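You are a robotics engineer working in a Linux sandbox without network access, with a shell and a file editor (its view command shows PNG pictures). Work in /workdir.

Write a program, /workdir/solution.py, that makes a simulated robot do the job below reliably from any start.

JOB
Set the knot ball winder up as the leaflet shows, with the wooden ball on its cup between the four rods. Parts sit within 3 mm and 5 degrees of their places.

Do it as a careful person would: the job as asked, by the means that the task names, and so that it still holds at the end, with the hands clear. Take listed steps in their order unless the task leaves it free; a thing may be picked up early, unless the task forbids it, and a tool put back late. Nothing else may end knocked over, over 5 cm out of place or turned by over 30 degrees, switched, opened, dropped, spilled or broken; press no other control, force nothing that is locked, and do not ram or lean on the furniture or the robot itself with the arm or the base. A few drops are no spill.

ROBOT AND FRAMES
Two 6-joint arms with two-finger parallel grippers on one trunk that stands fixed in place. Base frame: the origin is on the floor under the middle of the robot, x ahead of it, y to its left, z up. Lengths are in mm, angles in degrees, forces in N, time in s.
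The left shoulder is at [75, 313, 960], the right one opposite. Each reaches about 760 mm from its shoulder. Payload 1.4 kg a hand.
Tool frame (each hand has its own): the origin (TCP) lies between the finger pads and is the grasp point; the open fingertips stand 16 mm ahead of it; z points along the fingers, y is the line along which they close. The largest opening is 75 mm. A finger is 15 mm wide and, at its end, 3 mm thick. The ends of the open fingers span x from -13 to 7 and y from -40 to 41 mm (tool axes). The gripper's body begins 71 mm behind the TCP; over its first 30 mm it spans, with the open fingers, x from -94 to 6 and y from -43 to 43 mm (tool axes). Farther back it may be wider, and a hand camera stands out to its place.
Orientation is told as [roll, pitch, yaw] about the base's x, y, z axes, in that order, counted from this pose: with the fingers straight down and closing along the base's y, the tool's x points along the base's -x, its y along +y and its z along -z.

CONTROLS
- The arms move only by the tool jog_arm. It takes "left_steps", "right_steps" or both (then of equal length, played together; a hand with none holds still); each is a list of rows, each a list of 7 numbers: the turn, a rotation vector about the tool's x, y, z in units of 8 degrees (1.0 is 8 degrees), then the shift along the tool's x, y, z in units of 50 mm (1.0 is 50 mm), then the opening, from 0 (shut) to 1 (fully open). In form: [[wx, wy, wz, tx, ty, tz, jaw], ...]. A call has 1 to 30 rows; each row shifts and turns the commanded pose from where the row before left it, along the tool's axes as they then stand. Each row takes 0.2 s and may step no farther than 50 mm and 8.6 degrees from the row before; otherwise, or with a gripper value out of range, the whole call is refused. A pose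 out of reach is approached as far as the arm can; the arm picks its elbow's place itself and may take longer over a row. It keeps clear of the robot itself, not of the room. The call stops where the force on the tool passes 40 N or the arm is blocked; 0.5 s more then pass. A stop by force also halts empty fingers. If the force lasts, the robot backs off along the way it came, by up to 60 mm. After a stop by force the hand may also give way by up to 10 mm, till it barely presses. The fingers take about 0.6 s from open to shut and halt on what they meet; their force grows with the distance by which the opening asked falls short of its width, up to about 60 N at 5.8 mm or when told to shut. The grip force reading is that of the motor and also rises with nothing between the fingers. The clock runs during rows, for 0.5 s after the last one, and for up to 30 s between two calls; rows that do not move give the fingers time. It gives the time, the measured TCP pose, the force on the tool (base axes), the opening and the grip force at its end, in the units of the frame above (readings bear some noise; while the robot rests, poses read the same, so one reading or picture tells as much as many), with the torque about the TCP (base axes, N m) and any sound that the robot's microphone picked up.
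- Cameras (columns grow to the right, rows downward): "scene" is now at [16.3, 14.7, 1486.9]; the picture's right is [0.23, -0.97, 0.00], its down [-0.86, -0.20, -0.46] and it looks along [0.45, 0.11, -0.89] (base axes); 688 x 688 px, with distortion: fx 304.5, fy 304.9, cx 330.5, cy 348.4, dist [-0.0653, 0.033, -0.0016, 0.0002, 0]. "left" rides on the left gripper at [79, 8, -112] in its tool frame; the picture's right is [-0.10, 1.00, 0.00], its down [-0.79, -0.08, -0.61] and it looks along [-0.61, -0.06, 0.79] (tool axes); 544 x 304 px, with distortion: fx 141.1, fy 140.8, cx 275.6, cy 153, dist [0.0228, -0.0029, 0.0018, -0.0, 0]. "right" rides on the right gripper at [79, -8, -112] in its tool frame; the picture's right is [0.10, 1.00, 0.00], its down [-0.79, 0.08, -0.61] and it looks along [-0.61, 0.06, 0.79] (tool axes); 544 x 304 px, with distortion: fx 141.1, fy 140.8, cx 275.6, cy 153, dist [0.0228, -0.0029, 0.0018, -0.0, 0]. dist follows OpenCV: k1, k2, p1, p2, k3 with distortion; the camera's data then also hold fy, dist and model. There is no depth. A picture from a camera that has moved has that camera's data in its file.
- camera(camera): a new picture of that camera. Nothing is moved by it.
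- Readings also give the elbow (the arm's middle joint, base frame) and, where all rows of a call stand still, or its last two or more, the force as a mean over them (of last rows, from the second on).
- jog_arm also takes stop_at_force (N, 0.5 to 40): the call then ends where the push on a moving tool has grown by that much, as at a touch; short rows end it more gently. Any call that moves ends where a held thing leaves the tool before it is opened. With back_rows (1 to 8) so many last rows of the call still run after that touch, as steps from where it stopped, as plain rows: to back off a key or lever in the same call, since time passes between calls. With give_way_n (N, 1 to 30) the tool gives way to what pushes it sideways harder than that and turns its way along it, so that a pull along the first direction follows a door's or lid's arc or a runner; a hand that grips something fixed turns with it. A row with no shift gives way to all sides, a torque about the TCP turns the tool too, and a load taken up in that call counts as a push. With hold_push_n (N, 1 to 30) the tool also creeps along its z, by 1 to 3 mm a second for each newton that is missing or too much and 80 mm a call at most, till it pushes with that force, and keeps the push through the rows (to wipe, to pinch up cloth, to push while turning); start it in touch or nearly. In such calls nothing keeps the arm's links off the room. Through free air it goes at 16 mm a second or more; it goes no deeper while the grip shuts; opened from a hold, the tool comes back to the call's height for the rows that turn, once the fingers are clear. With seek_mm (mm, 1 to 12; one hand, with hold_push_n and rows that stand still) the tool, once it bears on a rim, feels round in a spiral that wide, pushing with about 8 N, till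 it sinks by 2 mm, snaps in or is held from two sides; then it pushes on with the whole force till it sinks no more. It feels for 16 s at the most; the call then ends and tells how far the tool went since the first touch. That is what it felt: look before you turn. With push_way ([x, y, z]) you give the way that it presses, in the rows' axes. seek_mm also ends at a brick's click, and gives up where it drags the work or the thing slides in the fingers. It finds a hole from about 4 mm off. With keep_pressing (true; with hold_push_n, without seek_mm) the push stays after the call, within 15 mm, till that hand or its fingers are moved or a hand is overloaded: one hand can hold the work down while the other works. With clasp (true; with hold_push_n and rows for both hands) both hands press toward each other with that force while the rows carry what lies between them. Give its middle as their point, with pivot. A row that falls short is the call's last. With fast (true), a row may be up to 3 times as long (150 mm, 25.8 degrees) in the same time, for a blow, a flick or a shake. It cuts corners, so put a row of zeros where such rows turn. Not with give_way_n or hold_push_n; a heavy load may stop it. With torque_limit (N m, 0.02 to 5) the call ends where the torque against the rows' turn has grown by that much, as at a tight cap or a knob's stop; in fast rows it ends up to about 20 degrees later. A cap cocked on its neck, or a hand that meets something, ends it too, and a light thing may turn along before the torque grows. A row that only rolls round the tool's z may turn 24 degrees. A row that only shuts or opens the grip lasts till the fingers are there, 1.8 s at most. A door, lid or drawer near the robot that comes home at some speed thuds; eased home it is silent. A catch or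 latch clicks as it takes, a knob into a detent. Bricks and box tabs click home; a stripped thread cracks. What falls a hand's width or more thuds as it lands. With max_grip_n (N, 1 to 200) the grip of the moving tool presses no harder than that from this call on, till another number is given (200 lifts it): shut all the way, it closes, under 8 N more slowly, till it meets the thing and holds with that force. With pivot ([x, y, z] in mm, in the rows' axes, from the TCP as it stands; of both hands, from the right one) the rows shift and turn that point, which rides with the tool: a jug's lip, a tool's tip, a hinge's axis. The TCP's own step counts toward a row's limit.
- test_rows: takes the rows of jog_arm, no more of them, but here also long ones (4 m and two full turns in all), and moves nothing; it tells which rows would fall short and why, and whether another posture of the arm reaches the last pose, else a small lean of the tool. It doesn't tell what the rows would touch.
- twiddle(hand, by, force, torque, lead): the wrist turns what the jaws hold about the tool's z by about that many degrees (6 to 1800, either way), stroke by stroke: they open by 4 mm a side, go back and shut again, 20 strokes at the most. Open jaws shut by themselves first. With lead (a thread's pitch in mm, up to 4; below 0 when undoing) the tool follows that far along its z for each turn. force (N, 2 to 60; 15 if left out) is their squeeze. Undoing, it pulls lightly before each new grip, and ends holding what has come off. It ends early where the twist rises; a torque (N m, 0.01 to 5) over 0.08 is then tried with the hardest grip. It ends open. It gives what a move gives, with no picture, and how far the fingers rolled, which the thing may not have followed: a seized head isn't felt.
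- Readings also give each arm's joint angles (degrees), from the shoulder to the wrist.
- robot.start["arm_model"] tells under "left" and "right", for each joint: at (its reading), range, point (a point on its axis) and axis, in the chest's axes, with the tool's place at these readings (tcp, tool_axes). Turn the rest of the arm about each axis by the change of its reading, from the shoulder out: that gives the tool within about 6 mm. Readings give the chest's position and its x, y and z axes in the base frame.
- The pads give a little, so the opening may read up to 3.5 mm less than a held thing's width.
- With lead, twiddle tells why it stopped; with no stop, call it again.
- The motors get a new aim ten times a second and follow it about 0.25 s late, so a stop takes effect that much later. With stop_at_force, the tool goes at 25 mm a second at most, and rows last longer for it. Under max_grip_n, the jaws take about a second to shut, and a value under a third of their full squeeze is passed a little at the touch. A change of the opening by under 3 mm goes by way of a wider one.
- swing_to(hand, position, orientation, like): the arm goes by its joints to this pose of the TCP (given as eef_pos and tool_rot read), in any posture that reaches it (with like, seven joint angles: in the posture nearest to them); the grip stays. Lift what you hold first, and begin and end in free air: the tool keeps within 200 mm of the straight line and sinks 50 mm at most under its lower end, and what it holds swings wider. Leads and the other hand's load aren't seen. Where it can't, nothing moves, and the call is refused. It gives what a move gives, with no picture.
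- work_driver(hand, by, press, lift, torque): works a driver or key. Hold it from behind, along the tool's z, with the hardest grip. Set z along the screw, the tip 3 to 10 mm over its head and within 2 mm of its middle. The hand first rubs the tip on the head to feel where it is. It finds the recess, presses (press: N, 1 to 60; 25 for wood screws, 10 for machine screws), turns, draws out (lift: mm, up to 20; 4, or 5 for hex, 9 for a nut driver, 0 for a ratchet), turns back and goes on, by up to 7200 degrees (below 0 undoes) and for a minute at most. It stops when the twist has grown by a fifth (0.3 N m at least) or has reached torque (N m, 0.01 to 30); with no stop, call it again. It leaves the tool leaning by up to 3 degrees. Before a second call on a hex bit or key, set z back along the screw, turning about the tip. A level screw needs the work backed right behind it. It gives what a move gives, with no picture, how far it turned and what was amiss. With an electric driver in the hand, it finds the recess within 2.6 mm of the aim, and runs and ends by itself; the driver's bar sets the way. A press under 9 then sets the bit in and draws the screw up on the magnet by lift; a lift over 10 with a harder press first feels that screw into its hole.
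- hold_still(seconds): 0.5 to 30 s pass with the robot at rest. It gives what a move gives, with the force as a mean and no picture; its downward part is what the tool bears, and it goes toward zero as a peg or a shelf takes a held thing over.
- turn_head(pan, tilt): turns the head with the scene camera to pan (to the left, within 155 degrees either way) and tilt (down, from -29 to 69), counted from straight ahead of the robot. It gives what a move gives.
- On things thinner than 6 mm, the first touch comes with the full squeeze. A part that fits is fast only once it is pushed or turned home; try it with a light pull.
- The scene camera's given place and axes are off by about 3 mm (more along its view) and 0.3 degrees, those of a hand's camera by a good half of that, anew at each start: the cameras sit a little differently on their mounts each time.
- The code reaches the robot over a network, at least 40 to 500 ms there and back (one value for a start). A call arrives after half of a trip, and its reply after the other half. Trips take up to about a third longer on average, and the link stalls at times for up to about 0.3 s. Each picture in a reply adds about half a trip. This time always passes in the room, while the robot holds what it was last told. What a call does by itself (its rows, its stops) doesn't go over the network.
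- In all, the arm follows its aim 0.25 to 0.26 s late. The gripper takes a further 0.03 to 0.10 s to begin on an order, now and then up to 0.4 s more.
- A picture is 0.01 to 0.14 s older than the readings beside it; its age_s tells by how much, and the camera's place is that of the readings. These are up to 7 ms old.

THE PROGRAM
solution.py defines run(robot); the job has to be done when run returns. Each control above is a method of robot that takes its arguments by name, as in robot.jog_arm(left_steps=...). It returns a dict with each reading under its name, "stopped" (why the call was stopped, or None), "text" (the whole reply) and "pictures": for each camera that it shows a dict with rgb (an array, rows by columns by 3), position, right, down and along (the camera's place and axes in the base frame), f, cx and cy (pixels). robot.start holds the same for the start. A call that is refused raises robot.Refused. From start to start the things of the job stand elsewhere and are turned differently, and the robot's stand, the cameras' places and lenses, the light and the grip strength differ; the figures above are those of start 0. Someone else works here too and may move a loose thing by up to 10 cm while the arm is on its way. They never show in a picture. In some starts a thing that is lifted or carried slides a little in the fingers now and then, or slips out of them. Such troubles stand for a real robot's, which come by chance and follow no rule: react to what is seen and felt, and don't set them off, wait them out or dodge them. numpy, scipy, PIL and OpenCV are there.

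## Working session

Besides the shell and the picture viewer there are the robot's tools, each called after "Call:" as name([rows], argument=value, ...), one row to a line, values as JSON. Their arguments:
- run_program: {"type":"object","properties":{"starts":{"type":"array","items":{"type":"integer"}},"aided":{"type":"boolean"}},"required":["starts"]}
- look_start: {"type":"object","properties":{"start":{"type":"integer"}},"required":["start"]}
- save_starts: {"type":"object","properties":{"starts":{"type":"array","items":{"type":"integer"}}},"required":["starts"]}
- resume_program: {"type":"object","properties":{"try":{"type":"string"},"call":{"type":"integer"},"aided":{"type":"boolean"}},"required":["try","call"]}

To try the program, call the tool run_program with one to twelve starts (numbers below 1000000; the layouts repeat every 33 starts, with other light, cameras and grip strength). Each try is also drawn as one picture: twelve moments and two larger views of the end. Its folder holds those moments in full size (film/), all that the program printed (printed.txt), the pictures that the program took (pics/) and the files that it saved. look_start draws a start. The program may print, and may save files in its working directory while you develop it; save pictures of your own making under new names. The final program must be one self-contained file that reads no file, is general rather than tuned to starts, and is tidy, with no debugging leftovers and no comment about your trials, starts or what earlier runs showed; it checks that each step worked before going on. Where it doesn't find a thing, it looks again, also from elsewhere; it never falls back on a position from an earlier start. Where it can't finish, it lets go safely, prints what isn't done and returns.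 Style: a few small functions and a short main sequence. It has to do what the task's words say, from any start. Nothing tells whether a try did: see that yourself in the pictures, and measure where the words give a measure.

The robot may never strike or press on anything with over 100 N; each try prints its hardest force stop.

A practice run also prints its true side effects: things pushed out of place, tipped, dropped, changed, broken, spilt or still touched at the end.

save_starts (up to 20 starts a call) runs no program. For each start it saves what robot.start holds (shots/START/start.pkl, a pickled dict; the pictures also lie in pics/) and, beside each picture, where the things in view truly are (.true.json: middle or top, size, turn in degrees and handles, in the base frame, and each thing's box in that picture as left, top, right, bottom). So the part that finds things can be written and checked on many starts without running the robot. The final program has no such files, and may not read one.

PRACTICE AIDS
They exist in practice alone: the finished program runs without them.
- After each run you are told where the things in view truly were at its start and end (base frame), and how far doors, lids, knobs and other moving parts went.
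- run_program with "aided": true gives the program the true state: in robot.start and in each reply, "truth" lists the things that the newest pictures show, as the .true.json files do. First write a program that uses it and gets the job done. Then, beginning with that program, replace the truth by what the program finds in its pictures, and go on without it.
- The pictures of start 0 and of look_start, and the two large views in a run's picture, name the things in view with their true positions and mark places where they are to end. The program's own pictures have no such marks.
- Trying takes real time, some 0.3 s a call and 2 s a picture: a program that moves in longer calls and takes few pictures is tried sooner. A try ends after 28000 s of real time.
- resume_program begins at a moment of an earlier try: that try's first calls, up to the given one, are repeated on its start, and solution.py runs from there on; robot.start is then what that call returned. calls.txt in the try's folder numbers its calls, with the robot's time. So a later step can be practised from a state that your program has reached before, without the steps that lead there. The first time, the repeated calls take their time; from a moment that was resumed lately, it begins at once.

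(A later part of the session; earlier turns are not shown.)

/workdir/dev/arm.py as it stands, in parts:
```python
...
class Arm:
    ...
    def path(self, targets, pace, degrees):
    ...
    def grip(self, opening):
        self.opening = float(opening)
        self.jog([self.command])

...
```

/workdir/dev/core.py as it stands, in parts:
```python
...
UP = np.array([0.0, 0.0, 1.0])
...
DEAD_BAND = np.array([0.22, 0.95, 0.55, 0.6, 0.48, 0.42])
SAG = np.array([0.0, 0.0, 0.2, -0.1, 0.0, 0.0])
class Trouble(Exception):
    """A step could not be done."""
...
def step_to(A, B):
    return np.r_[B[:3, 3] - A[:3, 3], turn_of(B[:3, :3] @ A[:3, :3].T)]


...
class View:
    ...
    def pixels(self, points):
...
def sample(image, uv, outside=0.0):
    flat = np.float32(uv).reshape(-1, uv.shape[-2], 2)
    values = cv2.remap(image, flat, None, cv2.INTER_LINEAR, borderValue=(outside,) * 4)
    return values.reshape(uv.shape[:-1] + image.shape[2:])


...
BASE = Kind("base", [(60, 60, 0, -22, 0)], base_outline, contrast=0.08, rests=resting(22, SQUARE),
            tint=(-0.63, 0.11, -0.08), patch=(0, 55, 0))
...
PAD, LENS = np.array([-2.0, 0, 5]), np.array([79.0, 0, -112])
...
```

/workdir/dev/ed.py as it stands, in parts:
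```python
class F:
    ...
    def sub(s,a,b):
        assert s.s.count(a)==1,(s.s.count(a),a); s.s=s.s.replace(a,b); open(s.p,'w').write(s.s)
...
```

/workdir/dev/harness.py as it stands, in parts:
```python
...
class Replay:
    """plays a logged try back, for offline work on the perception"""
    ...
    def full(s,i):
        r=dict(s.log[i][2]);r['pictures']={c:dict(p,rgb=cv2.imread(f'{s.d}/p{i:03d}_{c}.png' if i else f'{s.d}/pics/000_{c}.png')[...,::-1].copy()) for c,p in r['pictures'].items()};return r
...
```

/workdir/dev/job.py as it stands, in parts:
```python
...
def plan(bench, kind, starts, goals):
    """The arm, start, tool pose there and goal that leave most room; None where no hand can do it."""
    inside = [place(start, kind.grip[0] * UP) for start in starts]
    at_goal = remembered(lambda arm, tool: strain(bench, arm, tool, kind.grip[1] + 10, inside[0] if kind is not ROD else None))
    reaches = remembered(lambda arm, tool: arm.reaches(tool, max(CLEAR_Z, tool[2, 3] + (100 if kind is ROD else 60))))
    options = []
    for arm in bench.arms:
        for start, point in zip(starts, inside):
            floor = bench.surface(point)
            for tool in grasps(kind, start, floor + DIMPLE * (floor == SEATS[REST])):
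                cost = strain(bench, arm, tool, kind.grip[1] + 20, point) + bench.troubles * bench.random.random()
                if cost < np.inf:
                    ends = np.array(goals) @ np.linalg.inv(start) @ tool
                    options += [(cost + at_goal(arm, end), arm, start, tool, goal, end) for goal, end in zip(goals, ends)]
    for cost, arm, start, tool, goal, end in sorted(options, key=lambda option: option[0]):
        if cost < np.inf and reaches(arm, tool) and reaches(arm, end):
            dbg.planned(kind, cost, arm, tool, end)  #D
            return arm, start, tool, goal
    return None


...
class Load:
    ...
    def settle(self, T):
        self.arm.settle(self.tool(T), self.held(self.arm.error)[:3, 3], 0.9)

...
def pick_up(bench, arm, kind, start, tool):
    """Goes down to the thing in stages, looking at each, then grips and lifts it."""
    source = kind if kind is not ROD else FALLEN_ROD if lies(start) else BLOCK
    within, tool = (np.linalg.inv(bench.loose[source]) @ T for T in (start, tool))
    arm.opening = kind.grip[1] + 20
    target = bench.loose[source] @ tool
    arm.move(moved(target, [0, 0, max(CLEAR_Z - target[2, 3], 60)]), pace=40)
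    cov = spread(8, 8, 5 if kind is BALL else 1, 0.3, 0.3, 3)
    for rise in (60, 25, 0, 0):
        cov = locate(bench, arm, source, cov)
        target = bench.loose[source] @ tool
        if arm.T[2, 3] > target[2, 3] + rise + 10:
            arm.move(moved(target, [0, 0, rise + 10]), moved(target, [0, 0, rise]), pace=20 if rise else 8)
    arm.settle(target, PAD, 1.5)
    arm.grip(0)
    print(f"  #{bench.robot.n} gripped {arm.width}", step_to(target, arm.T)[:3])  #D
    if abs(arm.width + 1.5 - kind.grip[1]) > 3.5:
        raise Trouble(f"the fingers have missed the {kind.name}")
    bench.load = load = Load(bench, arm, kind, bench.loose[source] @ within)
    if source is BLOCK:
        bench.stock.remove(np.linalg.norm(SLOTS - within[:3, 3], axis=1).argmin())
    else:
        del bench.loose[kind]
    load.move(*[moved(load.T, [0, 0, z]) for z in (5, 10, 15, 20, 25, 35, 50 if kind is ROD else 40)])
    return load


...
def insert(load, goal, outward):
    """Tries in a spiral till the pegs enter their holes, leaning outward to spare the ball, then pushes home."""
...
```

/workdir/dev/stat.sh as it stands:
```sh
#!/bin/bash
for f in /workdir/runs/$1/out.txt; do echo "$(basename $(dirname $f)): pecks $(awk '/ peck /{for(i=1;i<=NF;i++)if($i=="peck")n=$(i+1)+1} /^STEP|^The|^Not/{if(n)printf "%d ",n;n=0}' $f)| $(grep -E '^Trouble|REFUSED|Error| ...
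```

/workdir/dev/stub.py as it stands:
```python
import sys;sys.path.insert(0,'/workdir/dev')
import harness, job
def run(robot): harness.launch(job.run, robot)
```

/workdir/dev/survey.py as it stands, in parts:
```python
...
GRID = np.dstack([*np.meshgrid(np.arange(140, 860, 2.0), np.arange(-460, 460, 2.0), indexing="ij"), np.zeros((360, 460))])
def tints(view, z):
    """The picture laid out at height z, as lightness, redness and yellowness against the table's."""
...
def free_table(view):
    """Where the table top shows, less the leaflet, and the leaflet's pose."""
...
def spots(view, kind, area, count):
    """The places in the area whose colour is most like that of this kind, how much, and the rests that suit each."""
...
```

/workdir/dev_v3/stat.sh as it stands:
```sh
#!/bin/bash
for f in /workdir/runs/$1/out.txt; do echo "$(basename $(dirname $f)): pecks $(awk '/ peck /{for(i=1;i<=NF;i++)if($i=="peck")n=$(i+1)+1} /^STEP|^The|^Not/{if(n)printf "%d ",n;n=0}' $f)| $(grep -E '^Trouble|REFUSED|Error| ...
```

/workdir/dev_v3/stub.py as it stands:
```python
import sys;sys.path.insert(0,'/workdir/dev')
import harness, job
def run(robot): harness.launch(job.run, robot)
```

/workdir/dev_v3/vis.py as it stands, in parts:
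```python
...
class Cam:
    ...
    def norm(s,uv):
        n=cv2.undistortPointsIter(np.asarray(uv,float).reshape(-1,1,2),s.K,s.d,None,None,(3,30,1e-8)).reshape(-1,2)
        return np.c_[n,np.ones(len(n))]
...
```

```bash
cd /workdir; dev/lg 024_start1 4 170 | head -70; ls runs/024_start1 | head; cat dev/dbg.py
```

```text
== /workdir/runs/024_start1/out.txt
STEP cup post
 plan cup post left cost 4.1 pick -3/30 R507 put 1/30 R579
 #30 locate cup post 0.90/44 [-0.1 1.6 0 0 ] err [-1.1 0.5 -0.1] tilt 0/0
 #32 locate cup post 0.87/48 [0.1 0.4 0 0 ] err [-1 0.9 -0.1] tilt 0/0
 #34 locate cup post 0.89/50 [-0.1 0.2 -0.1 0 ] err [-1.1 1.1 -0.1] tilt 0/0
 #36 locate cup post 0.85/52 [0.4 -0.8 0.2 0 ] err [-0.7 0.3 0.1] tilt 0/0
 #37 gripped 20.9 [-0.6 0 1.9]
 carry wanted -6 [542 153 817] [518 35 817]
INJECT drop cup post [545.4 64.4 785.2]
 carry wanted -7 [524 40 824] [494 -82 830]
Trouble: the cup post has slipped from the hand
 #57 inspect cup post 0.11/36 [0.6 0.5 -0.1] 0.05/36 [0 0.3 -0.2] 0.06/38 [0.3 -0.4 0.2] 0.09/34 [0.1 -0.4 -0.2] err [-35 -77 -8] tilt 0/149
 placed [] stock [0, 1, 2, 3]
STEP cup post
Trouble: the cup post isn't to be seen
 #89 inspect cup post 0.02/18 [0.1 0.1 -0.1] 0.03/34 [0.1 0.3 -0.1] 0.05/38 [0.1 0.2 0.1] 0.07/38 [0.7 -0.2 0.3] err [-35 -77 -8] tilt 0/149
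 placed [] stock [0, 1, 2, 3]
STEP cup post
Trouble: no hand can take the fallen cup post
 #115 inspect cup post 0.09/17 [0 0.4 -0.6] 0.05/40 [0.5 0.7 0.1] 0.04/34 [0.1 -0.3 0 ] 0.15/38 [1.1 -0.4 0.4] err [-35 -77 -8] tilt 0/149
 placed [] stock [0, 1, 2, 3]
STEP cup post
Trouble: the cup post isn't to be seen
 #146 inspect cup post 0.09/19 [0.2 0.5 -0.5] 0.01/34 [0 0 0] 0.08/38 [0.6 -0.9 0.4] 0.06/34 [0.2 -0.2 0 ] err [-35 -77 -8] tilt 0/149
 placed [] stock [0, 1, 2, 3]
STEP cup post
Trouble: the cup post isn't to be seen
 #177 inspect cup post 0.02/19 [0 0.1 0 ] 0.05/36 [0.3 0.6 0 ] 0.08/38 [0 1.1 0.3] 0.09/34 [0.7 -0.9 -0.2] err [-35 -77 -8] tilt 0/149
 placed [] stock [0, 1, 2, 3]
STEP cup post
Trouble: the cup post isn't to be seen
 #208 inspect cup post 0.07/17 [0 0.4 -0.6] 0.07/36 [0.2 0.8 -0.3] 0.07/38 [0.5 -1 0.3] 0.06/38 [-0.1 0.7 0.4] err [-35 -77 -8] tilt 0/149
 placed [] stock [0, 1, 2, 3]
STEP cup post
Trouble: the cup post isn't to be seen
 #239 inspect cup post 0.07/18 [0 0.4 -0.5] 0.07/36 [0.3 1 -0.5] 0.10/38 [0.1 -0.2 0 ] 0.10/33 [0.4 -0.2 0.2] err [-35 -77 -8] tilt 0/149
 placed [] stock [0, 1, 2, 3]
STEP cup post
Trouble: no hand can take the fallen cup post
 #264 inspect cup post 0.12/18 [-0.1 0.4 -0.7] 0.05/36 [-0.1 0.4 -0.4] 0.05/34 [0.1 -0.6 0 ] 0.03/38 [0.4 -0.2 0.1] err [-35 -77 -8] tilt 0/149
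 placed [] stock [0, 1, 2, 3]
STEP cup post
Trouble: the cup post isn't to be seen
 #296 inspect cup post 0.03/18 [0.1 0.2 -0.1] 0.04/36 [0.3 0.7 -0.1] 0.03/34 [0 0 0] 0.06/34 [-0.8 0.8 0 ] err [-35 -77 -8] tilt 0/149
 placed [] stock [0, 1, 2, 3]
Not in place: cup post, ball, rod, rod, rod, rod, keeper
calls.txt
film
film.png
log.pkl
o006_bas_left.jpg
o008_bas_left.jpg
o010_bas_left.jpg
o013_bas_right.jpg
o015_bas_right.jpg
o017_bas_right.jpg
from core import *
N={'rod':'winding rod','ball':'wooden ball','keeper':'keeper plate'}
MID={'rod':58,'cup post':21,'ball':0,'keeper':13,'rod block':-11,'ball rest':6,'base':0}
OFF=np.zeros(3)
def true(robot,kind,T):
    if not getattr(robot,'truth',None):return ''
    p=place(T,MID[kind.name]*UP);c=[t for t in robot.truth if t['name']==N.get(kind.name,kind.name)]
    if not c:return '-'
    t=min(c,key=lambda t:np.linalg.norm(p-t['centre']));return f"err {p-t['centre']-OFF} tilt {np.degrees(np.arccos(min(1,T[2,2]))):.0f}/{t.get('tilt')}"
def keep(robot,view,name,items):
    import ov
    try: cv2.imwrite(f'o{robot.n:03d}_{name}.jpg',ov.draw(view,items,sc=4))
    except Exception as e: pass
def seen(b,view,kind,f):
    if b.base is not None: OFF[:2]=(b.base[:2,3]-[-5,15]+25)%50-25
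    print(f'    #{b.robot.n} seen {kind.name}',None if f is None else f'{f.share:.2f} {f.colour:.2f} {true(b.robot,kind,f.T)}')
def located(b,view,kind,T,f):
    print(f'   #{b.robot.n} locate {kind.name} {f.share:.2f}/{f.count}',step_to(T,f.T)[[0,1,2,5]],true(b.robot,kind,f.T))
    keep(b.robot,view,'loc',[(b.outline(kind),f.T)])
LAST=[]
def observed(arm,view,kind,prior,f,good):
    cam='left' if view.mount[1,3]>0 else 'right'
    if kind is BASE: LAST.append(f'b{f.share:.2f}/{f.count}')
    else: LAST.append(f'{"own" if cam==arm.hand else "side"} {f.share:.2f}/{f.count} {step_to(prior,f.T)[:5]}')
    print(f'     #{arm.robot.n} obs {cam} {kind.name} {f.share:.2f}/{f.count}',step_to(prior,f.T))
    keep(arm.robot,view,f'{kind.name[:3]}_{cam}',[(kind.outline,f.T)])
def watched(l):
    print(f'   #{l.bench.robot.n} watch',*LAST[-4:],true(l.bench.robot,l.kind,l.T))
def planned(kind,cost,arm,tool,end):
    f=lambda T:f'{(lean_of(T)[0]-arm.heading(T[:3,3])+180)%360-180:.0f}/{lean_of(T)[1]:.0f} R{arm.span(T[:3,3]):.0f}'
    print(f'  plan {kind.name} {arm.hand} cost {cost:.1f} pick {f(tool)} put {f(end)}')
def inspected(b,views,kind,T,fits):
    print(f'   #{b.robot.n} inspect {kind.name}',*[f'{f.share:.2f}/{f.count} {step_to(T,f.T)[:3]}' for f in fits],true(b.robot,kind,T))
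```

```bash
cd /workdir; grep -h gripped runs/02[1-4]_*/out.txt | sed -E 's/.*\[//; s/\]//' | awk '{print sqrt($1*$1+$2*$2+$3*$3)}' | sort -n | awk '{a[NR]=$1} END{print NR, a[int(NR/2)], a[int(NR*.9)], a[NR-4],a[NR-3],a[NR-2],a[NR-1],a[NR]}'; dev/lg 024_start2 6 170 | sed -n '/^ #7[0-9] /,/^ #10[0-9] /p' | grep -v ' obs ' | head -40; ls runs/024_start2 | grep -E '^o0[89]'; cat dev/show.py
```

```text
175 1.3784 2.59808 3.42637 4.7592 5.64358 17.3012 59.7557
 #73 inspect cup post 0.08/34 [-0.6 -0.3 -0.1] 0.04/34 [-0.3 -0.5 0 ] 0.07/38 [0 0.9 0.3] 0.03/34 [-0.8 0.6 0 ] err [46 -51 0] tilt 0/90
 #74 seen rod block 0.59 0.44 err [-0.1 1 0 ] tilt 0/0
 #74 seen keeper 0.70 0.44 err [0.1 -1.5 0 ] tilt 0/0
 #74 seen cup post 0.67 0.18 err [13 1.8 -20 ] tilt 79/90
 #74 seen ball rest 0.79 0.40 err [0.9 -0.7 0 ] tilt 0/0
 #74 seen ball 0.66 0.42 err [-1.8 1.8 0 ] tilt 0/38
 placed [] stock [0, 1, 2, 3]
STEP cup post
 #75 seen rod block 0.59 0.43 err [-0.3 0.9 0 ] tilt 0/0
 #75 seen keeper 0.72 0.44 err [0.1 -1.4 0 ] tilt 0/0
 #75 seen cup post 0.63 0.22 err [13.2 1.9 -20 ] tilt 79/90
 #75 seen ball rest 0.79 0.42 err [0.7 -0.6 0 ] tilt 0/0
 #75 seen ball 0.62 0.44 err [-3 2.2 0 ] tilt 0/38
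 #77 seen cup post 0.73 0.33 err [6.5 10.8 -20 ] tilt 79/90
 plan cup post left cost 30.7 pick 116/-18 R435 put 1/61 R501
 #82 locate cup post 0.62/50 [-5.3 -8 0.1 -0.6] err [1.5 2.7 -19.9] tilt 79/90
 #84 locate cup post 0.69/50 [-0.6 0.3 0.4 -0.6] err [1.1 2.9 -19.5] tilt 79/90
 #86 locate cup post 0.77/50 [0 -0.2 0.5 -0.6] err [1.3 2.7 -19 ] tilt 79/90
 #88 locate cup post 0.75/50 [-0.6 -0.4 0.5 -0.5] err [0.9 2.2 -18.5] tilt 79/90
 settle 3 [-2.1 0.7 -14.7] [4.4 15.5 10.5 12 9.6 7.2] [-3.2 -6 -3 5 -6 -3 ]
 #94 gripped 20.2 [9.8 -2.7 14 ]
 carry wanted 13 [415 33 814] [415 33 844] [424 -25 829]
 stand by cost 7.0 across 89 gap 62 hind 0.0 [-40, 190, 125]
o082_bas_left.jpg
o082_loc.jpg
o084_bas_left.jpg
o084_loc.jpg
o086_bas_left.jpg
o086_loc.jpg
o088_bas_left.jpg
o088_loc.jpg
import sys,pickle,cv2,numpy as np
# show.py out scale cols crop(x0,y0,x1,y1|-) files...
out,sc,cols,crop=sys.argv[1],float(sys.argv[2]),int(sys.argv[3]),sys.argv[4]
T=[]
for f in sys.argv[5:]:
    im=pickle.load(open(f,'rb'))['pic']['rgb'][...,::-1] if f.endswith('pkl') else cv2.imread(f)
    if crop!='-':
        x0,y0,x1,y1=map(int,crop.split(','));im=im[y0:y1,x0:x1]
    im=cv2.resize(np.ascontiguousarray(im),None,fx=sc,fy=sc,interpolation=cv2.INTER_CUBIC)
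    cv2.putText(im,f.split('/')[-1][:-4],(5,18),0,.6,(0,255,0),2);T.append(im)
h=max(t.shape[0] for t in T);w=max(t.shape[1] for t in T)
T=[cv2.copyMakeBorder(t,0,h-t.shape[0],0,w-t.shape[1],0) for t in T]
while len(T)%cols:T.append(T[0]*0)
cv2.imwrite(out,np.vstack([np.hstack(T[i:i+cols]) for i in range(0,len(T),cols)]))
```

```bash
cd /workdir/dev; cat ed.py; python3 - <<'E'
from ed import F
f=F('job.py')
f.sub('''    arm.settle(target, PAD, 1.5)
    arm.grip(0)
''','''    arm.settle(target, PAD, 1.5)
    if np.linalg.norm(step_to(arm.T, target)[:3]) > 8:
        raise Trouble(f"the hand can't get at the {kind.name}")
    arm.grip(0)
''')
f.sub('''    for arm in bench.arms:
        if arm.opening == 0:
''','''    for arm in bench.arms:
        arm.band, arm.sag = DEAD_BAND, SAG
        if arm.opening == 0:
''')
E
grep -n "can't get at" job.py; grep -h gripped ../runs/02[1-4]_*/out.txt | awk '{gsub(/[][]/," "); if (sqrt($4*$4+$5*$5+$6*$6)>4) print}'; cp stub.py ../solution.py
```

```text
class F:
    def __init__(s,p): s.p='/workdir/dev/'+p; s.s=open(s.p).read()
    def sub(s,a,b):
        assert s.s.count(a)==1,(s.s.count(a),a); s.s=s.s.replace(a,b); open(s.p,'w').write(s.s)
    def between(s,a,b,new):
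        i=s.s.index(a); j=s.s.index(b,i) if b else len(s.s); s.s=s.s[:i]+new+s.s[j:]; open(s.p,'w').write(s.s)
295:        raise Trouble(f"the hand can't get at the {kind.name}")
  #877 gripped 10.8  -2.2  2.5  3.4 
  #305 gripped 14.3   4.  -0.8  3.9 
  #94 gripped 20.2   9.8 -2.7 14.  
  #461 gripped 0.0   6.3 16.1 57.2 
```

Call:
run_program(starts=[2,3,8,17,6,13,26,27,2000,2001,2002,2003], aided=true)

```text
start 2: the program ran to its end; ended at 432 s after 343 calls; force stops 0; side effects: none; picture: runs/025_start2/film.png
truly, at the start (base frame, mm): winding rod middle [568.0, 154.0, 805.0], turned -84.0 degrees; winding rod middle [572.0, 106.0, 805.0], turned -84.0 degrees; winding rod middle [520.0, 149.0, 805.0], turned -84.0 degrees; winding rod middle [524.0, 101.0, 805.0], turned -84.0 degrees; cup post middle [357.0, 102.0, 761.0], turned -169.0 degrees; wooden ball middle [498.0, -138.0, 759.0], turned -114.0 degrees; keeper plate middle [366.0, -177.0, 753.0], turned 63.0 degrees; rod block middle [522.0, 125.0, 751.0], turned -84.0 degrees; ball rest middle [505.0, -185.0, 746.0], turned -90.0 degrees; leaflet middle [732.0, 71.0, 873.0], turned -89.0 degrees
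truly, at the end (base frame, mm): winding rod middle [427.0, -53.0, 805.0], turned -170.0 degrees; winding rod middle [427.0, -17.0, 805.0], turned -100.0 degrees; winding rod middle [463.0, -53.0, 805.0], turned -111.0 degrees; winding rod middle [463.0, -17.0, 805.0], turned -50.0 degrees; cup post middle [445.0, -35.0, 768.0], turned -178.0 degrees; wooden ball middle [445.0, -35.0, 806.0], turned -162.0 degrees; keeper plate middle [445.0, -35.0, 861.0], turned 90.0 degrees; ball rest middle [505.0, -185.0, 746.0], turned -90.0 degrees; rod block middle [519.0, 125.0, 751.0], turned -84.0 degrees
real 626s cpu 95s

start 3: the program ran to its end; ended at 520 s after 334 calls; force stops 0; side effects: none; picture: runs/025_start3/film.png
truly, at the start (base frame, mm): winding rod middle [514.0, 194.0, 805.0], turned -118.0 degrees; winding rod middle [491.0, 152.0, 805.0], turned -118.0 degrees; winding rod middle [471.0, 217.0, 805.0], turned -118.0 degrees; winding rod middle [449.0, 174.0, 805.0], turned -118.0 degrees; cup post middle [337.0, 136.0, 761.0], turned -14.0 degrees; wooden ball middle [518.0, -61.0, 759.0], turned 146.0 degrees; keeper plate middle [526.0, 68.0, 753.0], turned -171.0 degrees; rod block middle [460.0, 196.0, 751.0], turned -118.0 degrees; ball rest middle [455.0, -135.0, 746.0], turned -90.0 degrees; leaflet middle [682.0, -87.0, 873.0], turned -88.0 degrees
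truly, at the end (base frame, mm): winding rod middle [377.0, 33.0, 805.0], turned -149.0 degrees; winding rod middle [377.0, -3.0, 805.0], turned -120.0 degrees; winding rod middle [413.0, 33.0, 805.0], turned -99.0 degrees; winding rod middle [413.0, -3.0, 805.0], turned -140.0 degrees; cup post middle [395.0, 15.0, 768.0], turned -23.0 degrees; wooden ball middle [395.0, 15.0, 806.0], turned 156.0 degrees; keeper plate middle [395.0, 15.0, 861.0], turned -180.0 degrees; rod block middle [459.0, 195.0, 751.0], turned -119.0 degrees; ball rest middle [455.0, -135.0, 746.0], turned -90.0 degrees
real 689s cpu 111s

start 8: the program ran to its end; ended at 479 s after 326 calls; force stops 0; side effects: none; picture: runs/025_start8/film.png
truly, at the start (base frame, mm): winding rod middle [487.0, 194.0, 805.0], turned -85.0 degrees; winding rod middle [491.0, 146.0, 805.0], turned -85.0 degrees; winding rod middle [439.0, 190.0, 805.0], turned -85.0 degrees; winding rod middle [443.0, 142.0, 805.0], turned -85.0 degrees; cup post middle [589.0, -17.0, 761.0], turned -180.0 degrees; wooden ball middle [423.0, -180.0, 759.0], turned 103.0 degrees; keeper plate middle [405.0, -279.0, 753.0], turned -161.0 degrees; cord end fuser cord middle [379.0, 641.0, 760.0]; ball rest middle [505.0, -185.0, 746.0], turned -90.0 degrees; fuser plunger middle [230.0, 800.0, 886.0], slid to -0.0 (shut 0.0, open 22.0); rod block middle [441.0, 166.0, 751.0], turned -85.0 degrees; cord end fuser middle [300.0, 800.0, 813.0], turned 180.0 degrees; fuser power key middle [375.0, 830.0, 792.0], slid to -0.0 (shut 0.0, open 2.0)
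truly, at the end (base frame, mm): winding rod middle [427.0, -17.0, 805.0], turned -110.0 degrees; winding rod middle [427.0, -53.0, 805.0], turned -89.0 degrees; winding rod middle [463.0, -53.0, 805.0], turned -110.0 degrees; winding rod middle [463.0, -17.0, 805.0], turned -50.0 degrees; cup post middle [445.0, -35.0, 768.0], turned -180.0 degrees; wooden ball middle [445.0, -35.0, 806.0], turned 114.0 degrees; keeper plate middle [445.0, -35.0, 861.0], turned -89.0 degrees; rod block middle [440.0, 164.0, 751.0], turned -86.0 degrees; ball rest middle [505.0, -185.0, 746.0], turned -90.0 degrees
truly, parts that move: fuser plunger slides from 0 (shut) to 22 (open) mm: -0 at the start, -0 to -0 on the way, -0 at the end; fuser power key slides from 0 (shut) to 2 (open) mm: -0 at the start, -0 to -0 on the way, -0 at the end
real 633s cpu 94s

start 17: the program ran to its end; ended at 491 s after 354 calls; force stops 0; side effects: none; picture: runs/025_start17/film.png
truly, at the start (base frame, mm): winding rod middle [533.0, 220.0, 805.0], turned -85.0 degrees; winding rod middle [537.0, 172.0, 805.0], turned -85.0 degrees; winding rod middle [486.0, 216.0, 805.0], turned -85.0 degrees; winding rod middle [489.0, 168.0, 805.0], turned -85.0 degrees; cup post middle [356.0, 169.0, 761.0], turned -9.0 degrees; wooden ball middle [515.0, -120.0, 759.0], turned 10.0 degrees; keeper plate middle [435.0, -258.0, 753.0], turned -58.0 degrees; ball rest middle [455.0, -135.0, 746.0], turned -90.0 degrees; rod block middle [488.0, 192.0, 751.0], turned -85.0 degrees; leaflet middle [699.0, 74.0, 873.0], turned -96.0 degrees
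truly, at the end (base frame, mm): winding rod middle [377.0, -3.0, 805.0], turned -180.0 degrees; winding rod middle [377.0, 33.0, 805.0], turned -111.0 degrees; winding rod middle [413.0, -3.0, 805.0], turned -120.0 degrees; winding rod middle [413.0, 33.0, 805.0], turned -60.0 degrees; cup post middle [395.0, 15.0, 768.0], turned -29.0 degrees; wooden ball middle [395.0, 15.0, 806.0], turned 29.0 degrees; keeper plate middle [395.0, 15.0, 861.0], turned 0.0 degrees; rod block middle [487.0, 193.0, 751.0], turned -85.0 degrees; ball rest middle [455.0, -135.0, 746.0], turned -90.0 degrees
real 673s cpu 113s

start 6: the program ran to its end; ended at 927 s after 587 calls; force stops 0; side effects: none; picture: runs/025_start6/film.png
truly, at the start (base frame, mm): winding rod middle [518.0, 134.0, 805.0], turned -91.0 degrees; winding rod middle [517.0, 86.0, 805.0], turned -91.0 degrees; winding rod middle [470.0, 134.0, 805.0], turned -91.0 degrees; winding rod middle [469.0, 86.0, 805.0], turned -91.0 degrees; cup post middle [649.0, 163.0, 761.0], turned -20.0 degrees; wooden ball middle [427.0, -206.0, 767.0], turned -71.0 degrees; keeper plate middle [481.0, -364.0, 753.0], turned -103.0 degrees; rod block middle [469.0, 110.0, 751.0], turned -91.0 degrees; ball rest middle [427.0, -206.0, 746.0], turned -71.0 degrees
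truly, at the end (base frame, mm): winding rod middle [477.0, -67.0, 805.0], turned -120.0 degrees; winding rod middle [477.0, -103.0, 805.0], turned -101.0 degrees; winding rod middle [513.0, -103.0, 805.0], turned -110.0 degrees; winding rod middle [513.0, -67.0, 805.0], turned -100.0 degrees; cup post middle [495.0, -85.0, 768.0], turned -51.0 degrees; wooden ball middle [495.0, -85.0, 806.0], turned -60.0 degrees; keeper plate middle [495.0, -85.0, 861.0], turned -90.0 degrees; ball rest middle [426.0, -205.0, 746.0], turned -71.0 degrees; rod block middle [469.0, 109.0, 751.0], turned -91.0 degrees
real 940s cpu 142s

start 13: the program ran to its end; ended at 492 s after 336 calls; force stops 0; side effects: none; picture: runs/025_start13/film.png
truly, at the start (base frame, mm): winding rod middle [510.0, 186.0, 805.0], turned -100.0 degrees; winding rod middle [502.0, 139.0, 805.0], turned -100.0 degrees; winding rod middle [463.0, 194.0, 805.0], turned -100.0 degrees; winding rod middle [455.0, 147.0, 805.0], turned -100.0 degrees; cup post middle [495.0, -105.0, 761.0], turned -164.0 degrees; wooden ball middle [392.0, -239.0, 767.0], turned -85.0 degrees; keeper plate middle [480.0, -180.0, 753.0], turned -27.0 degrees; cord end fuser cord middle [379.0, 641.0, 760.0]; ball rest middle [392.0, -239.0, 746.0], turned -85.0 degrees; fuser plunger middle [230.0, 800.0, 886.0], slid to -0.0 (shut 0.0, open 22.0); cord end fuser middle [300.0, 800.0, 813.0], turned 180.0 degrees; rod block middle [459.0, 170.0, 751.0], turned -100.0 degrees; fuser power key middle [375.0, 830.0, 792.0], slid to -0.0 (shut 0.0, open 2.0)
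truly, at the end (base frame, mm): winding rod middle [427.0, -17.0, 805.0], turned -130.0 degrees; winding rod middle [427.0, -53.0, 805.0], turned -101.0 degrees; winding rod middle [463.0, -53.0, 805.0], turned -120.0 degrees; winding rod middle [463.0, -17.0, 805.0], turned -71.0 degrees; cup post middle [445.0, -35.0, 768.0], turned -145.0 degrees; wooden ball middle [445.0, -35.0, 806.0], turned -54.0 degrees; keeper plate middle [445.0, -35.0, 861.0], turned 0.0 degrees; ball rest middle [392.0, -240.0, 746.0], turned -85.0 degrees; rod block middle [458.0, 170.0, 751.0], turned -100.0 degrees
truly, parts that move: fuser plunger slides from 0 (shut) to 22 (open) mm: -0 at the start, -0 to -0 on the way, -0 at the end; fuser power key slides from 0 (shut) to 2 (open) mm: -0 at the start, -0 to -0 on the way, -0 at the end
real 684s cpu 100s

start 26: the program ran to its end; ended at 637 s after 416 calls; force stops 0; side effects: none; picture: runs/025_start26/film.png
truly, at the start (base frame, mm): winding rod middle [558.0, 126.0, 805.0], turned -107.0 degrees; winding rod middle [543.0, 80.0, 805.0], turned -107.0 degrees; winding rod middle [512.0, 140.0, 805.0], turned -107.0 degrees; winding rod middle [497.0, 94.0, 805.0], turned -107.0 degrees; cup post middle [553.0, -26.0, 761.0], turned -26.0 degrees; wooden ball middle [557.0, -143.0, 767.0], turned -61.0 degrees; keeper plate middle [476.0, -367.0, 753.0], turned 159.0 degrees; cord end fuser plug middle [380.0, 503.0, 830.0], turned 180.0 degrees; cord end fuser cord middle [379.0, 591.0, 760.0]; cord end fuser middle [300.0, 750.0, 813.0], turned 180.0 degrees; ball rest middle [557.0, -143.0, 746.0], turned -61.0 degrees; fuser power key middle [375.0, 780.0, 792.0], slid to -0.0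 (shut 0.0, open 2.0); rod block middle [505.0, 117.0, 751.0], turned -107.0 degrees
truly, at the end (base frame, mm): winding rod middle [427.0, -67.0, 805.0], turned -143.0 degrees; winding rod middle [427.0, -103.0, 805.0], turned -112.0 degrees; winding rod middle [463.0, -67.0, 805.0], turned -143.0 degrees; winding rod middle [463.0, -103.0, 805.0], turned -148.0 degrees; cup post middle [445.0, -85.0, 768.0], turned -26.0 degrees; wooden ball middle [445.0, -85.0, 806.0], turned -92.0 degrees; keeper plate middle [445.0, -85.0, 861.0], turned -180.0 degrees; rod block middle [503.0, 117.0, 751.0], turned -107.0 degrees; cord end fuser cord middle [379.0, 591.0, 760.0]
truly, parts that move: fuser power key slides from 0 (shut) to 2 (open) mm: -0 at the start, -0 to -0 on the way, -0 at the end
real 791s cpu 159s

start 27: the program ran to its end; ended at 446 s after 356 calls; force stops 0; side effects: none; picture: runs/025_start27/film.png
truly, at the start (base frame, mm): winding rod middle [476.0, 181.0, 805.0], turned -95.0 degrees; winding rod middle [472.0, 133.0, 805.0], turned -95.0 degrees; winding rod middle [428.0, 185.0, 805.0], turned -95.0 degrees; winding rod middle [424.0, 137.0, 805.0], turned -95.0 degrees; cup post middle [399.0, 313.0, 761.0], turned -157.0 degrees; wooden ball middle [485.0, -113.0, 767.0], turned -112.0 degrees; keeper plate middle [587.0, 116.0, 753.0], turned 180.0 degrees; rod block middle [426.0, 161.0, 751.0], turned -95.0 degrees; ball rest middle [485.0, -113.0, 746.0], turned -112.0 degrees
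truly, at the end (base frame, mm): winding rod middle [427.0, 33.0, 805.0], turned -120.0 degrees; winding rod middle [427.0, -3.0, 805.0], turned -101.0 degrees; winding rod middle [463.0, -3.0, 805.0], turned -120.0 degrees; winding rod middle [463.0, 33.0, 805.0], turned -128.0 degrees; cup post middle [445.0, 15.0, 768.0], turned 163.0 degrees; wooden ball middle [445.0, 15.0, 806.0], turned -93.0 degrees; keeper plate middle [445.0, 15.0, 861.0], turned -180.0 degrees; rod block middle [426.0, 161.0, 751.0], turned -95.0 degrees; ball rest middle [485.0, -113.0, 746.0], turned -112.0 degrees
real 630s cpu 102s

start 2000: the program ran to its end; ended at 398 s after 311 calls; force stops 0; side effects: none; picture: runs/025_start2000/film.png
truly, at the start (base frame, mm): winding rod middle [347.0, 202.0, 805.0], turned -90.0 degrees; winding rod middle [347.0, 154.0, 805.0], turned -90.0 degrees; winding rod middle [299.0, 202.0, 805.0], turned -90.0 degrees; winding rod middle [299.0, 154.0, 805.0], turned -90.0 degrees; cup post middle [430.0, 330.0, 761.0], turned -31.0 degrees; wooden ball middle [453.0, -70.0, 759.0], turned 159.0 degrees; keeper plate middle [371.0, -280.0, 753.0], turned -69.0 degrees; rod block middle [299.0, 178.0, 751.0], turned -90.0 degrees; ball rest middle [405.0, -135.0, 746.0], turned -90.0 degrees; leaflet middle [629.0, 115.0, 873.0], turned -83.0 degrees
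truly, at the end (base frame, mm): winding rod middle [327.0, 33.0, 805.0], turned -120.0 degrees; winding rod middle [327.0, -3.0, 805.0], turned -101.0 degrees; winding rod middle [363.0, -3.0, 805.0], turned -120.0 degrees; winding rod middle [363.0, 33.0, 805.0], turned -100.0 degrees; cup post middle [345.0, 15.0, 768.0], turned -80.0 degrees; wooden ball middle [345.0, 15.0, 806.0], turned 178.0 degrees; keeper plate middle [345.0, 15.0, 861.0], turned 0.0 degrees; rod block middle [299.0, 177.0, 751.0], turned -90.0 degrees; ball rest middle [405.0, -135.0, 746.0], turned -90.0 degrees
real 598s cpu 95s

start 2001: the program ran to its end; ended at 95 s after 52 calls; force stops 0; side effects: none; picture: runs/025_start2001/film.png
truly, at the start (base frame, mm): winding rod middle [522.0, 180.0, 805.0], turned -68.0 degrees; winding rod middle [540.0, 136.0, 805.0], turned -68.0 degrees; winding rod middle [478.0, 162.0, 805.0], turned -68.0 degrees; winding rod middle [496.0, 117.0, 805.0], turned -68.0 degrees; cup post middle [562.0, 31.0, 761.0], turned 81.0 degrees; wooden ball middle [553.0, -23.0, 759.0], turned -82.0 degrees; keeper plate middle [333.0, -113.0, 753.0], turned 159.0 degrees; rod block middle [487.0, 139.0, 751.0], turned -68.0 degrees; ball rest middle [455.0, -135.0, 746.0], turned -90.0 degrees; leaflet middle [719.0, 61.0, 873.0], turned -86.0 degrees
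truly, at the end (base frame, mm): winding rod middle [522.0, 180.0, 805.0], turned -68.0 degrees; winding rod middle [540.0, 136.0, 805.0], turned -68.0 degrees; winding rod middle [478.0, 162.0, 805.0], turned -68.0 degrees; winding rod middle [496.0, 117.0, 805.0], turned -68.0 degrees; cup post middle [562.0, 31.0, 761.0], turned 81.0 degrees; wooden ball middle [553.0, -23.0, 759.0], turned -82.0 degrees; keeper plate middle [333.0, -113.0, 753.0], turned 159.0 degrees; ball rest middle [455.0, -135.0, 746.0], turned -90.0 degrees; rod block middle [487.0, 139.0, 751.0], turned -68.0 degrees
real 235s cpu 57s

start 2002: the program ran to its end; ended at 474 s after 331 calls; force stops 0; side effects: none; picture: runs/025_start2002/film.png
truly, at the start (base frame, mm): winding rod middle [504.0, 178.0, 805.0], turned -103.0 degrees; winding rod middle [494.0, 131.0, 805.0], turned -103.0 degrees; winding rod middle [457.0, 189.0, 805.0], turned -103.0 degrees; winding rod middle [447.0, 142.0, 805.0], turned -103.0 degrees; cup post middle [518.0, 74.0, 761.0], turned -27.0 degrees; wooden ball middle [494.0, -15.0, 759.0], turned 105.0 degrees; keeper plate middle [413.0, -257.0, 753.0], turned 37.0 degrees; cord end fuser plug middle [330.0, 603.0, 830.0], turned 180.0 degrees; ball rest middle [455.0, -135.0, 746.0], turned -90.0 degrees; cord end fuser cord middle [329.0, 691.0, 760.0]; rod block middle [452.0, 165.0, 751.0], turned -103.0 degrees; cord end fuser middle [250.0, 850.0, 813.0], turned 180.0 degrees; leaflet middle [658.0, 101.0, 873.0], turned -91.0 degrees; fuser power key middle [325.0, 880.0, 792.0], slid to -0.0 (shut 0.0, open 2.0)
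truly, at the end (base frame, mm): winding rod middle [377.0, 33.0, 805.0], turned -130.0 degrees; winding rod middle [377.0, -3.0, 805.0], turned -89.0 degrees; winding rod middle [413.0, -3.0, 805.0], turned -130.0 degrees; winding rod middle [413.0, 33.0, 805.0], turned -129.0 degrees; cup post middle [395.0, 15.0, 768.0], turned -16.0 degrees; wooden ball middle [395.0, 15.0, 806.0], turned 115.0 degrees; keeper plate middle [395.0, 15.0, 861.0], turned 90.0 degrees; rod block middle [452.0, 166.0, 751.0], turned -103.0 degrees; ball rest middle [455.0, -135.0, 746.0], turned -90.0 degrees
truly, parts that move: fuser power key slides from 0 (shut) to 2 (open) mm: -0 at the start, -0 to -0 on the way, -0 at the end
real 677s cpu 115s

start 2003: the program ran to its end; ended at 627 s after 455 calls; force stops 0; side effects: none; picture: runs/025_start2003/film.png
truly, at the start (base frame, mm): winding rod middle [524.0, 190.0, 805.0], turned -87.0 degrees; winding rod middle [526.0, 142.0, 805.0], turned -87.0 degrees; winding rod middle [476.0, 187.0, 805.0], turned -87.0 degrees; winding rod middle [478.0, 139.0, 805.0], turned -87.0 degrees; cup post middle [331.0, 233.0, 761.0], turned 168.0 degrees; wooden ball middle [529.0, -193.0, 759.0], turned 114.0 degrees; keeper plate middle [330.0, -184.0, 753.0], turned 30.0 degrees; rod block middle [477.0, 163.0, 751.0], turned -87.0 degrees; ball rest middle [455.0, -135.0, 746.0], turned -90.0 degrees; leaflet middle [675.0, 25.0, 873.0], turned -91.0 degrees
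truly, at the end (base frame, mm): winding rod middle [377.0, -3.0, 805.0], turned -170.0 degrees; winding rod middle [377.0, 33.0, 805.0], turned -110.0 degrees; winding rod middle [413.0, -3.0, 805.0], turned -113.0 degrees; winding rod middle [413.0, 33.0, 805.0], turned -61.0 degrees; cup post middle [395.0, 15.0, 768.0], turned 136.0 degrees; wooden ball middle [395.0, 15.0, 806.0], turned 142.0 degrees; keeper plate middle [395.0, 15.0, 861.0], turned 90.0 degrees; rod block middle [476.0, 162.0, 751.0], turned -88.0 degrees; ball rest middle [455.0, -135.0, 746.0], turned -90.0 degrees
real 759s cpu 105s
```

```bash
cd /workdir; dev/stat.sh '025_*'; dev/lg 025_start2001 5 170 | head -40; grep -h 'plan cup post' runs/025_*/out.txt
```

```text
025_start13: pecks 1 1 1 1 1 3 | 
025_start17: pecks 1 2 2 2 1 1 | Trouble: the rod doesn't seem to be in its place;
025_start2: pecks 2 3 1 1 1 1 | 
025_start2000: pecks 1 2 1 1 1 1 | 
025_start2001: pecks | Trouble: the base isn't to be seen;Trouble: the base isn't to be seen;Trouble: the base isn't to be seen;Trouble: the base isn't to be seen;Trouble: the base isn't to be seen;Trouble: the base isn't to be seen;Trouble: the base isn't to be seen;Trouble: the base isn't to be seen;Trouble: the base isn't to be seen;Trouble: the base isn't to be seen;Trouble: the base isn't to be seen;Trouble: the base isn't to be seen;Trouble: the base isn't to be seen;Trouble: the base isn't to be seen;Trouble: the base isn't to be seen;Trouble: the base isn't to be seen;Trouble: the base isn't to be seen;Trouble: the base isn't to be seen;Trouble: the base isn't to be seen;Trouble: the base isn't to be seen;Trouble: the base isn't to be seen;Trouble: the base isn't to be seen;Trouble: the base isn't to be seen;Trouble: the base isn't to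 be seen;Trouble: the base isn't to be seen;Not in place: cup post, ball, rod, rod, rod, rod, keeper;
025_start2002: pecks 1 1 1 1 1 1 | Trouble: the rod doesn't seem to be in its place;
025_start2003: pecks 2 10 1 1 3 3 | 
025_start26: pecks 1 1 1 1 1 3 | Trouble: the fingers have missed the ball;Trouble: the fingers have missed the ball;
025_start27: pecks 3 1 1 1 1 1 | Trouble: the keeper isn't where it was;
025_start3: pecks 1 3 1 1 1 1 | Trouble: the rod doesn't seem to be in its place;
025_start6: pecks 3 6 4 1 1 1 1 | Trouble: there is no clear way for the rod;
025_start8: pecks 1 1 1 2 1 1 | 
== /workdir/runs/025_start2001/out.txt
 #4 seen base 0.14 0.20 -
Trouble: the base isn't to be seen
 #6 seen base 0.23 0.09 -
Trouble: the base isn't to be seen
 #8 seen base 0.13 0.18 -
Trouble: the base isn't to be seen
 #10 seen base 0.14 0.21 -
Trouble: the base isn't to be seen
 #12 seen base 0.23 0.09 -
Trouble: the base isn't to be seen
 #14 seen base 0.13 0.18 -
Trouble: the base isn't to be seen
 #16 seen base 0.14 0.18 -
Trouble: the base isn't to be seen
 #18 seen base 0.23 0.08 -
Trouble: the base isn't to be seen
 #20 seen base 0.13 0.18 -
Trouble: the base isn't to be seen
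 #22 seen base 0.14 0.20 -
Trouble: the base isn't to be seen
 #24 seen base 0.23 0.09 -
Trouble: the base isn't to be seen
 #26 seen base 0.13 0.19 -
Trouble: the base isn't to be seen
 #28 seen base 0.14 0.18 -
Trouble: the base isn't to be seen
 #30 seen base 0.23 0.09 -
Trouble: the base isn't to be seen
 #32 seen base 0.12 0.19 -
Trouble: the base isn't to be seen
 #34 seen base 0.25 0.08 -
Trouble: the base isn't to be seen
 #36 seen base 0.24 0.09 -
Trouble: the base isn't to be seen
 #38 seen base 0.13 0.18 -
Trouble: the base isn't to be seen
 #40 seen base 0.15 0.17 -
Trouble: the base isn't to be seen
 #42 seen base 0.23 0.09 -
  plan cup post left cost 6.6 pick -17/40 R590 put 1/40 R506
  plan cup post left cost 2.2 pick 3/25 R325 put -0/25 R440
  plan cup post left cost 2.7 pick 3/25 R353 put 0/25 R508
  plan cup post left cost 2.2 pick -5/25 R368 put -5/25 R399
  plan cup post right cost 5.5 pick -9/35 R593 put -2/35 R460
  plan cup post left cost 2.0 pick 3/25 R274 put -0/25 R435
  plan cup post right cost 3.6 pick 1/30 R560 put 1/30 R437
  plan cup post left cost 2.4 pick -2/25 R337 put -3/25 R479
  plan cup post left cost 2.1 pick 0/25 R318 put 0/25 R436
  plan cup post left cost 6.1 pick 3/40 R598 put 2/40 R576
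  plan cup post right cost 5.5 pick 2/40 R598 put -5/40 R464
```

View /workdir/runs/025_start2001/film.png

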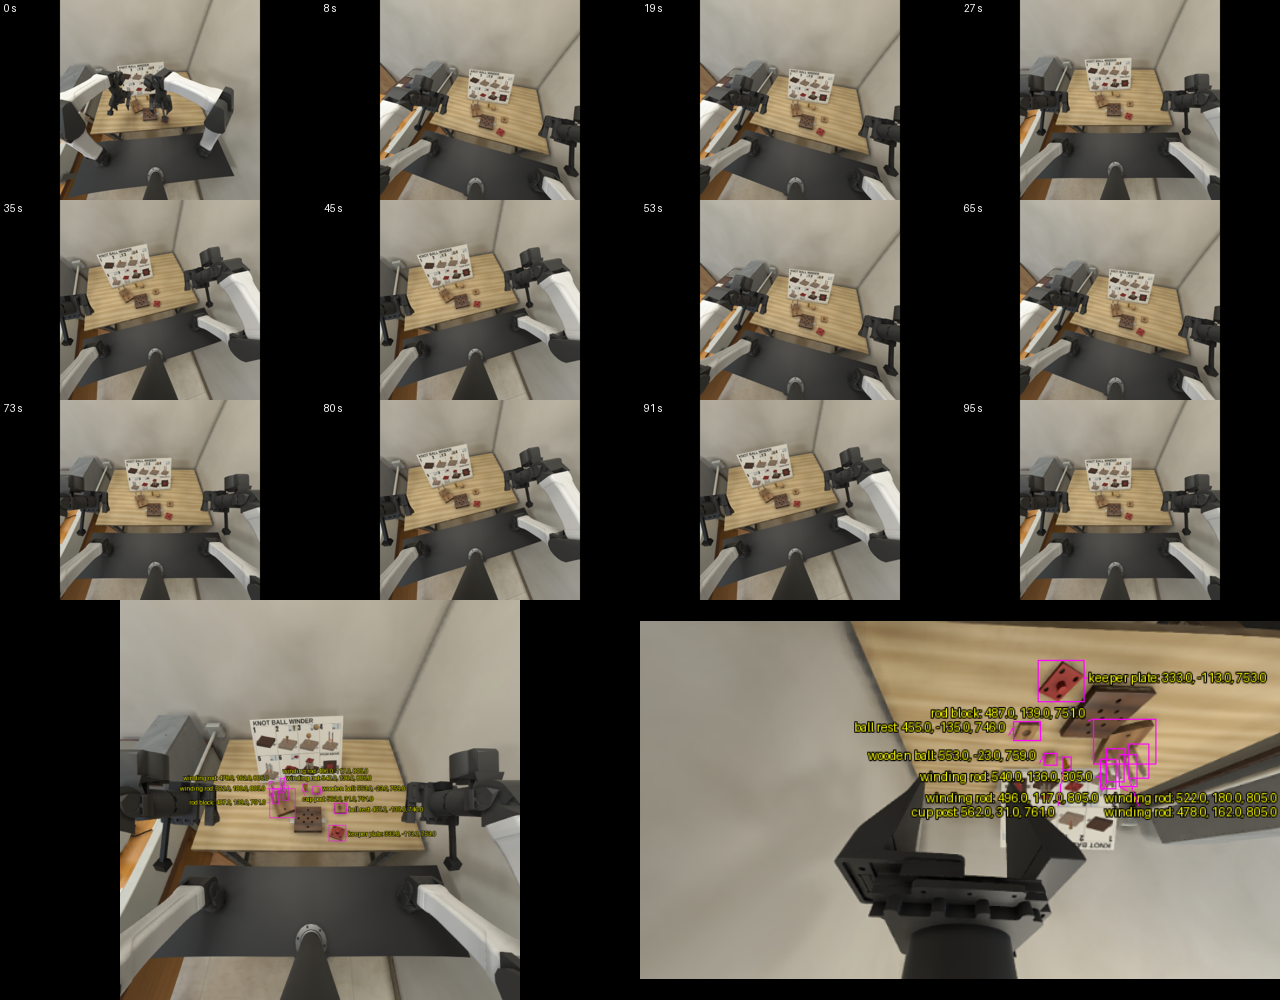

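```bash
cd /workdir/dev; cat > /tmp/a.py <<'E'
import sys;sys.path.insert(0,'/workdir/dev')
from harness import *
from survey import *
import survey
R=Replay('/workdir/runs/025_start2001')
v=View(R.full(4)['pictures']['scene'])
table,leaf=free_table(v)
t=tints(v,762)
i,j=(395-140)//2,(15+460)//2
np.set_printoptions(precision=2)
print('base tint',np.median(t[i-25:i+25,j-25:j+25].reshape(-1,3),0), 'table at base',table[i,j])
for p,c,r in spots(v,BASE,table,3):print(p,c)
rgb=sample(v.rgb,v.pixels(GRID+740*UP))
im=rgb[::-1,::-1,::-1].astype(np.uint8).copy();m=(table[::-1,::-1]*255).astype(np.uint8)
cv2.drawContours(im,cv2.findContours(m,cv2.RETR_LIST,cv2.CHAIN_APPROX_SIMPLE)[0],-1,(0,255,0),1)
t0=tints(v,740)
tt=np.hstack([np.clip(128+t0[::-1,::-1,k]*s,0,255).astype(np.uint8) for k,s in enumerate((120,600,400))])
cv2.imwrite('/tmp/a.png',np.hstack([im,cv2.cvtColor(tt,cv2.COLOR_GRAY2BGR)]))
E
python3 /tmp/a.py
```

```text
base tint [-0.42  0.24 -0.05] table at base True
[ 252. -360.  762.] 0.19546989
[252. 244. 762.] 0.0839214
```

View /tmp/a.png

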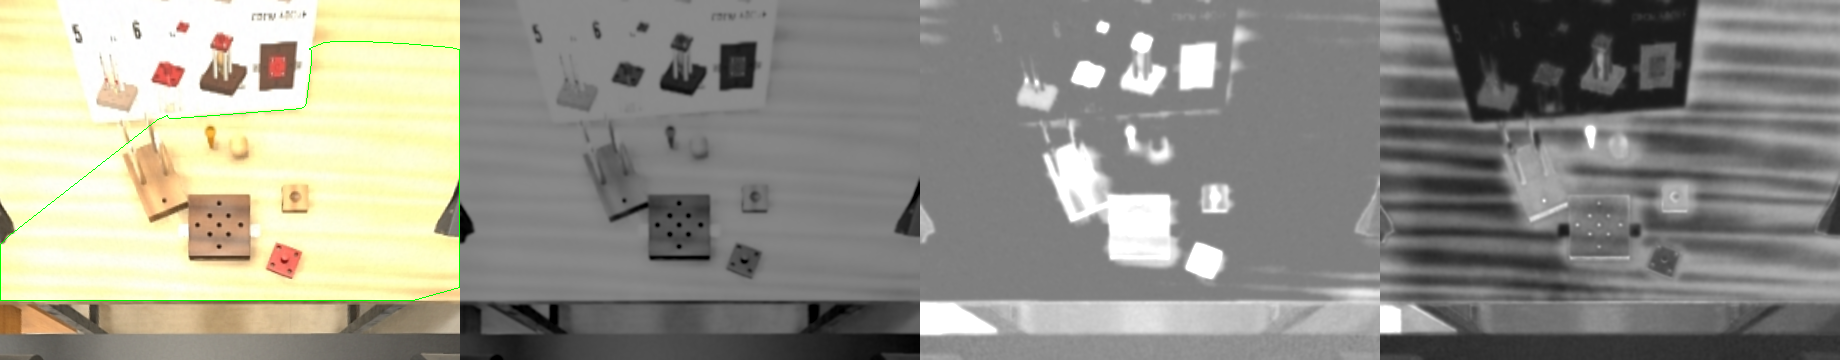

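Call:
save_starts(starts=[3000,3001,3002,3003,3004,3005,3006,3007,3008,3009,3010,3011,3012,3013,3014,3015,3016,3017,3018,3019])

```text
shots/3000: start.pkl, pics/000_scene.true.json, pics/000_right.true.json, pics/000_left.true.json
shots/3001: start.pkl, pics/000_scene.true.json, pics/000_right.true.json, pics/000_left.true.json
shots/3002: start.pkl, pics/000_scene.true.json, pics/000_right.true.json, pics/000_left.true.json
shots/3003: start.pkl, pics/000_scene.true.json, pics/000_right.true.json, pics/000_left.true.json
shots/3004: start.pkl, pics/000_scene.true.json, pics/000_right.true.json, pics/000_left.true.json
shots/3005: start.pkl, pics/000_scene.true.json, pics/000_right.true.json, pics/000_left.true.json
shots/3006: start.pkl, pics/000_scene.true.json, pics/000_right.true.json, pics/000_left.true.json
shots/3007: start.pkl, pics/000_scene.true.json, pics/000_right.true.json, pics/000_left.true.json
shots/3008: start.pkl, pics/000_scene.true.json, pics/000_right.true.json, pics/000_left.true.json
shots/3009: start.pkl, pics/000_scene.true.json, pics/000_right.true.json, pics/000_left.true.json
shots/3010: start.pkl, pics/000_scene.true.json, pics/000_right.true.json, pics/000_left.true.json
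shots/3011: start.pkl, pics/000_scene.true.json, pics/000_right.true.json, pics/000_left.true.json
shots/3012: start.pkl, pics/000_scene.true.json, pics/000_right.true.json, pics/000_left.true.json
shots/3013: start.pkl, pics/000_scene.true.json, pics/000_right.true.json, pics/000_left.true.json
shots/3014: start.pkl, pics/000_scene.true.json, pics/000_right.true.json, pics/000_left.true.json
shots/3015: start.pkl, pics/000_scene.true.json, pics/000_right.true.json, pics/000_left.true.json
shots/3016: start.pkl, pics/000_scene.true.json, pics/000_right.true.json, pics/000_left.true.json
shots/3017: start.pkl, pics/000_scene.true.json, pics/000_right.true.json, pics/000_left.true.json
shots/3018: start.pkl, pics/000_scene.true.json, pics/000_right.true.json, pics/000_left.true.json
shots/3019: start.pkl, pics/000_scene.true.json, pics/000_right.true.json, pics/000_left.true.json
```

```bash
cd /workdir/dev; python3 show.py /tmp/a.png 0.6 3 - ../runs/025_start2001/p004_scene.png ../runs/025_start2001/p006_scene.png ../runs/025_start2001/p008_scene.png
```

```text
(no output)
```

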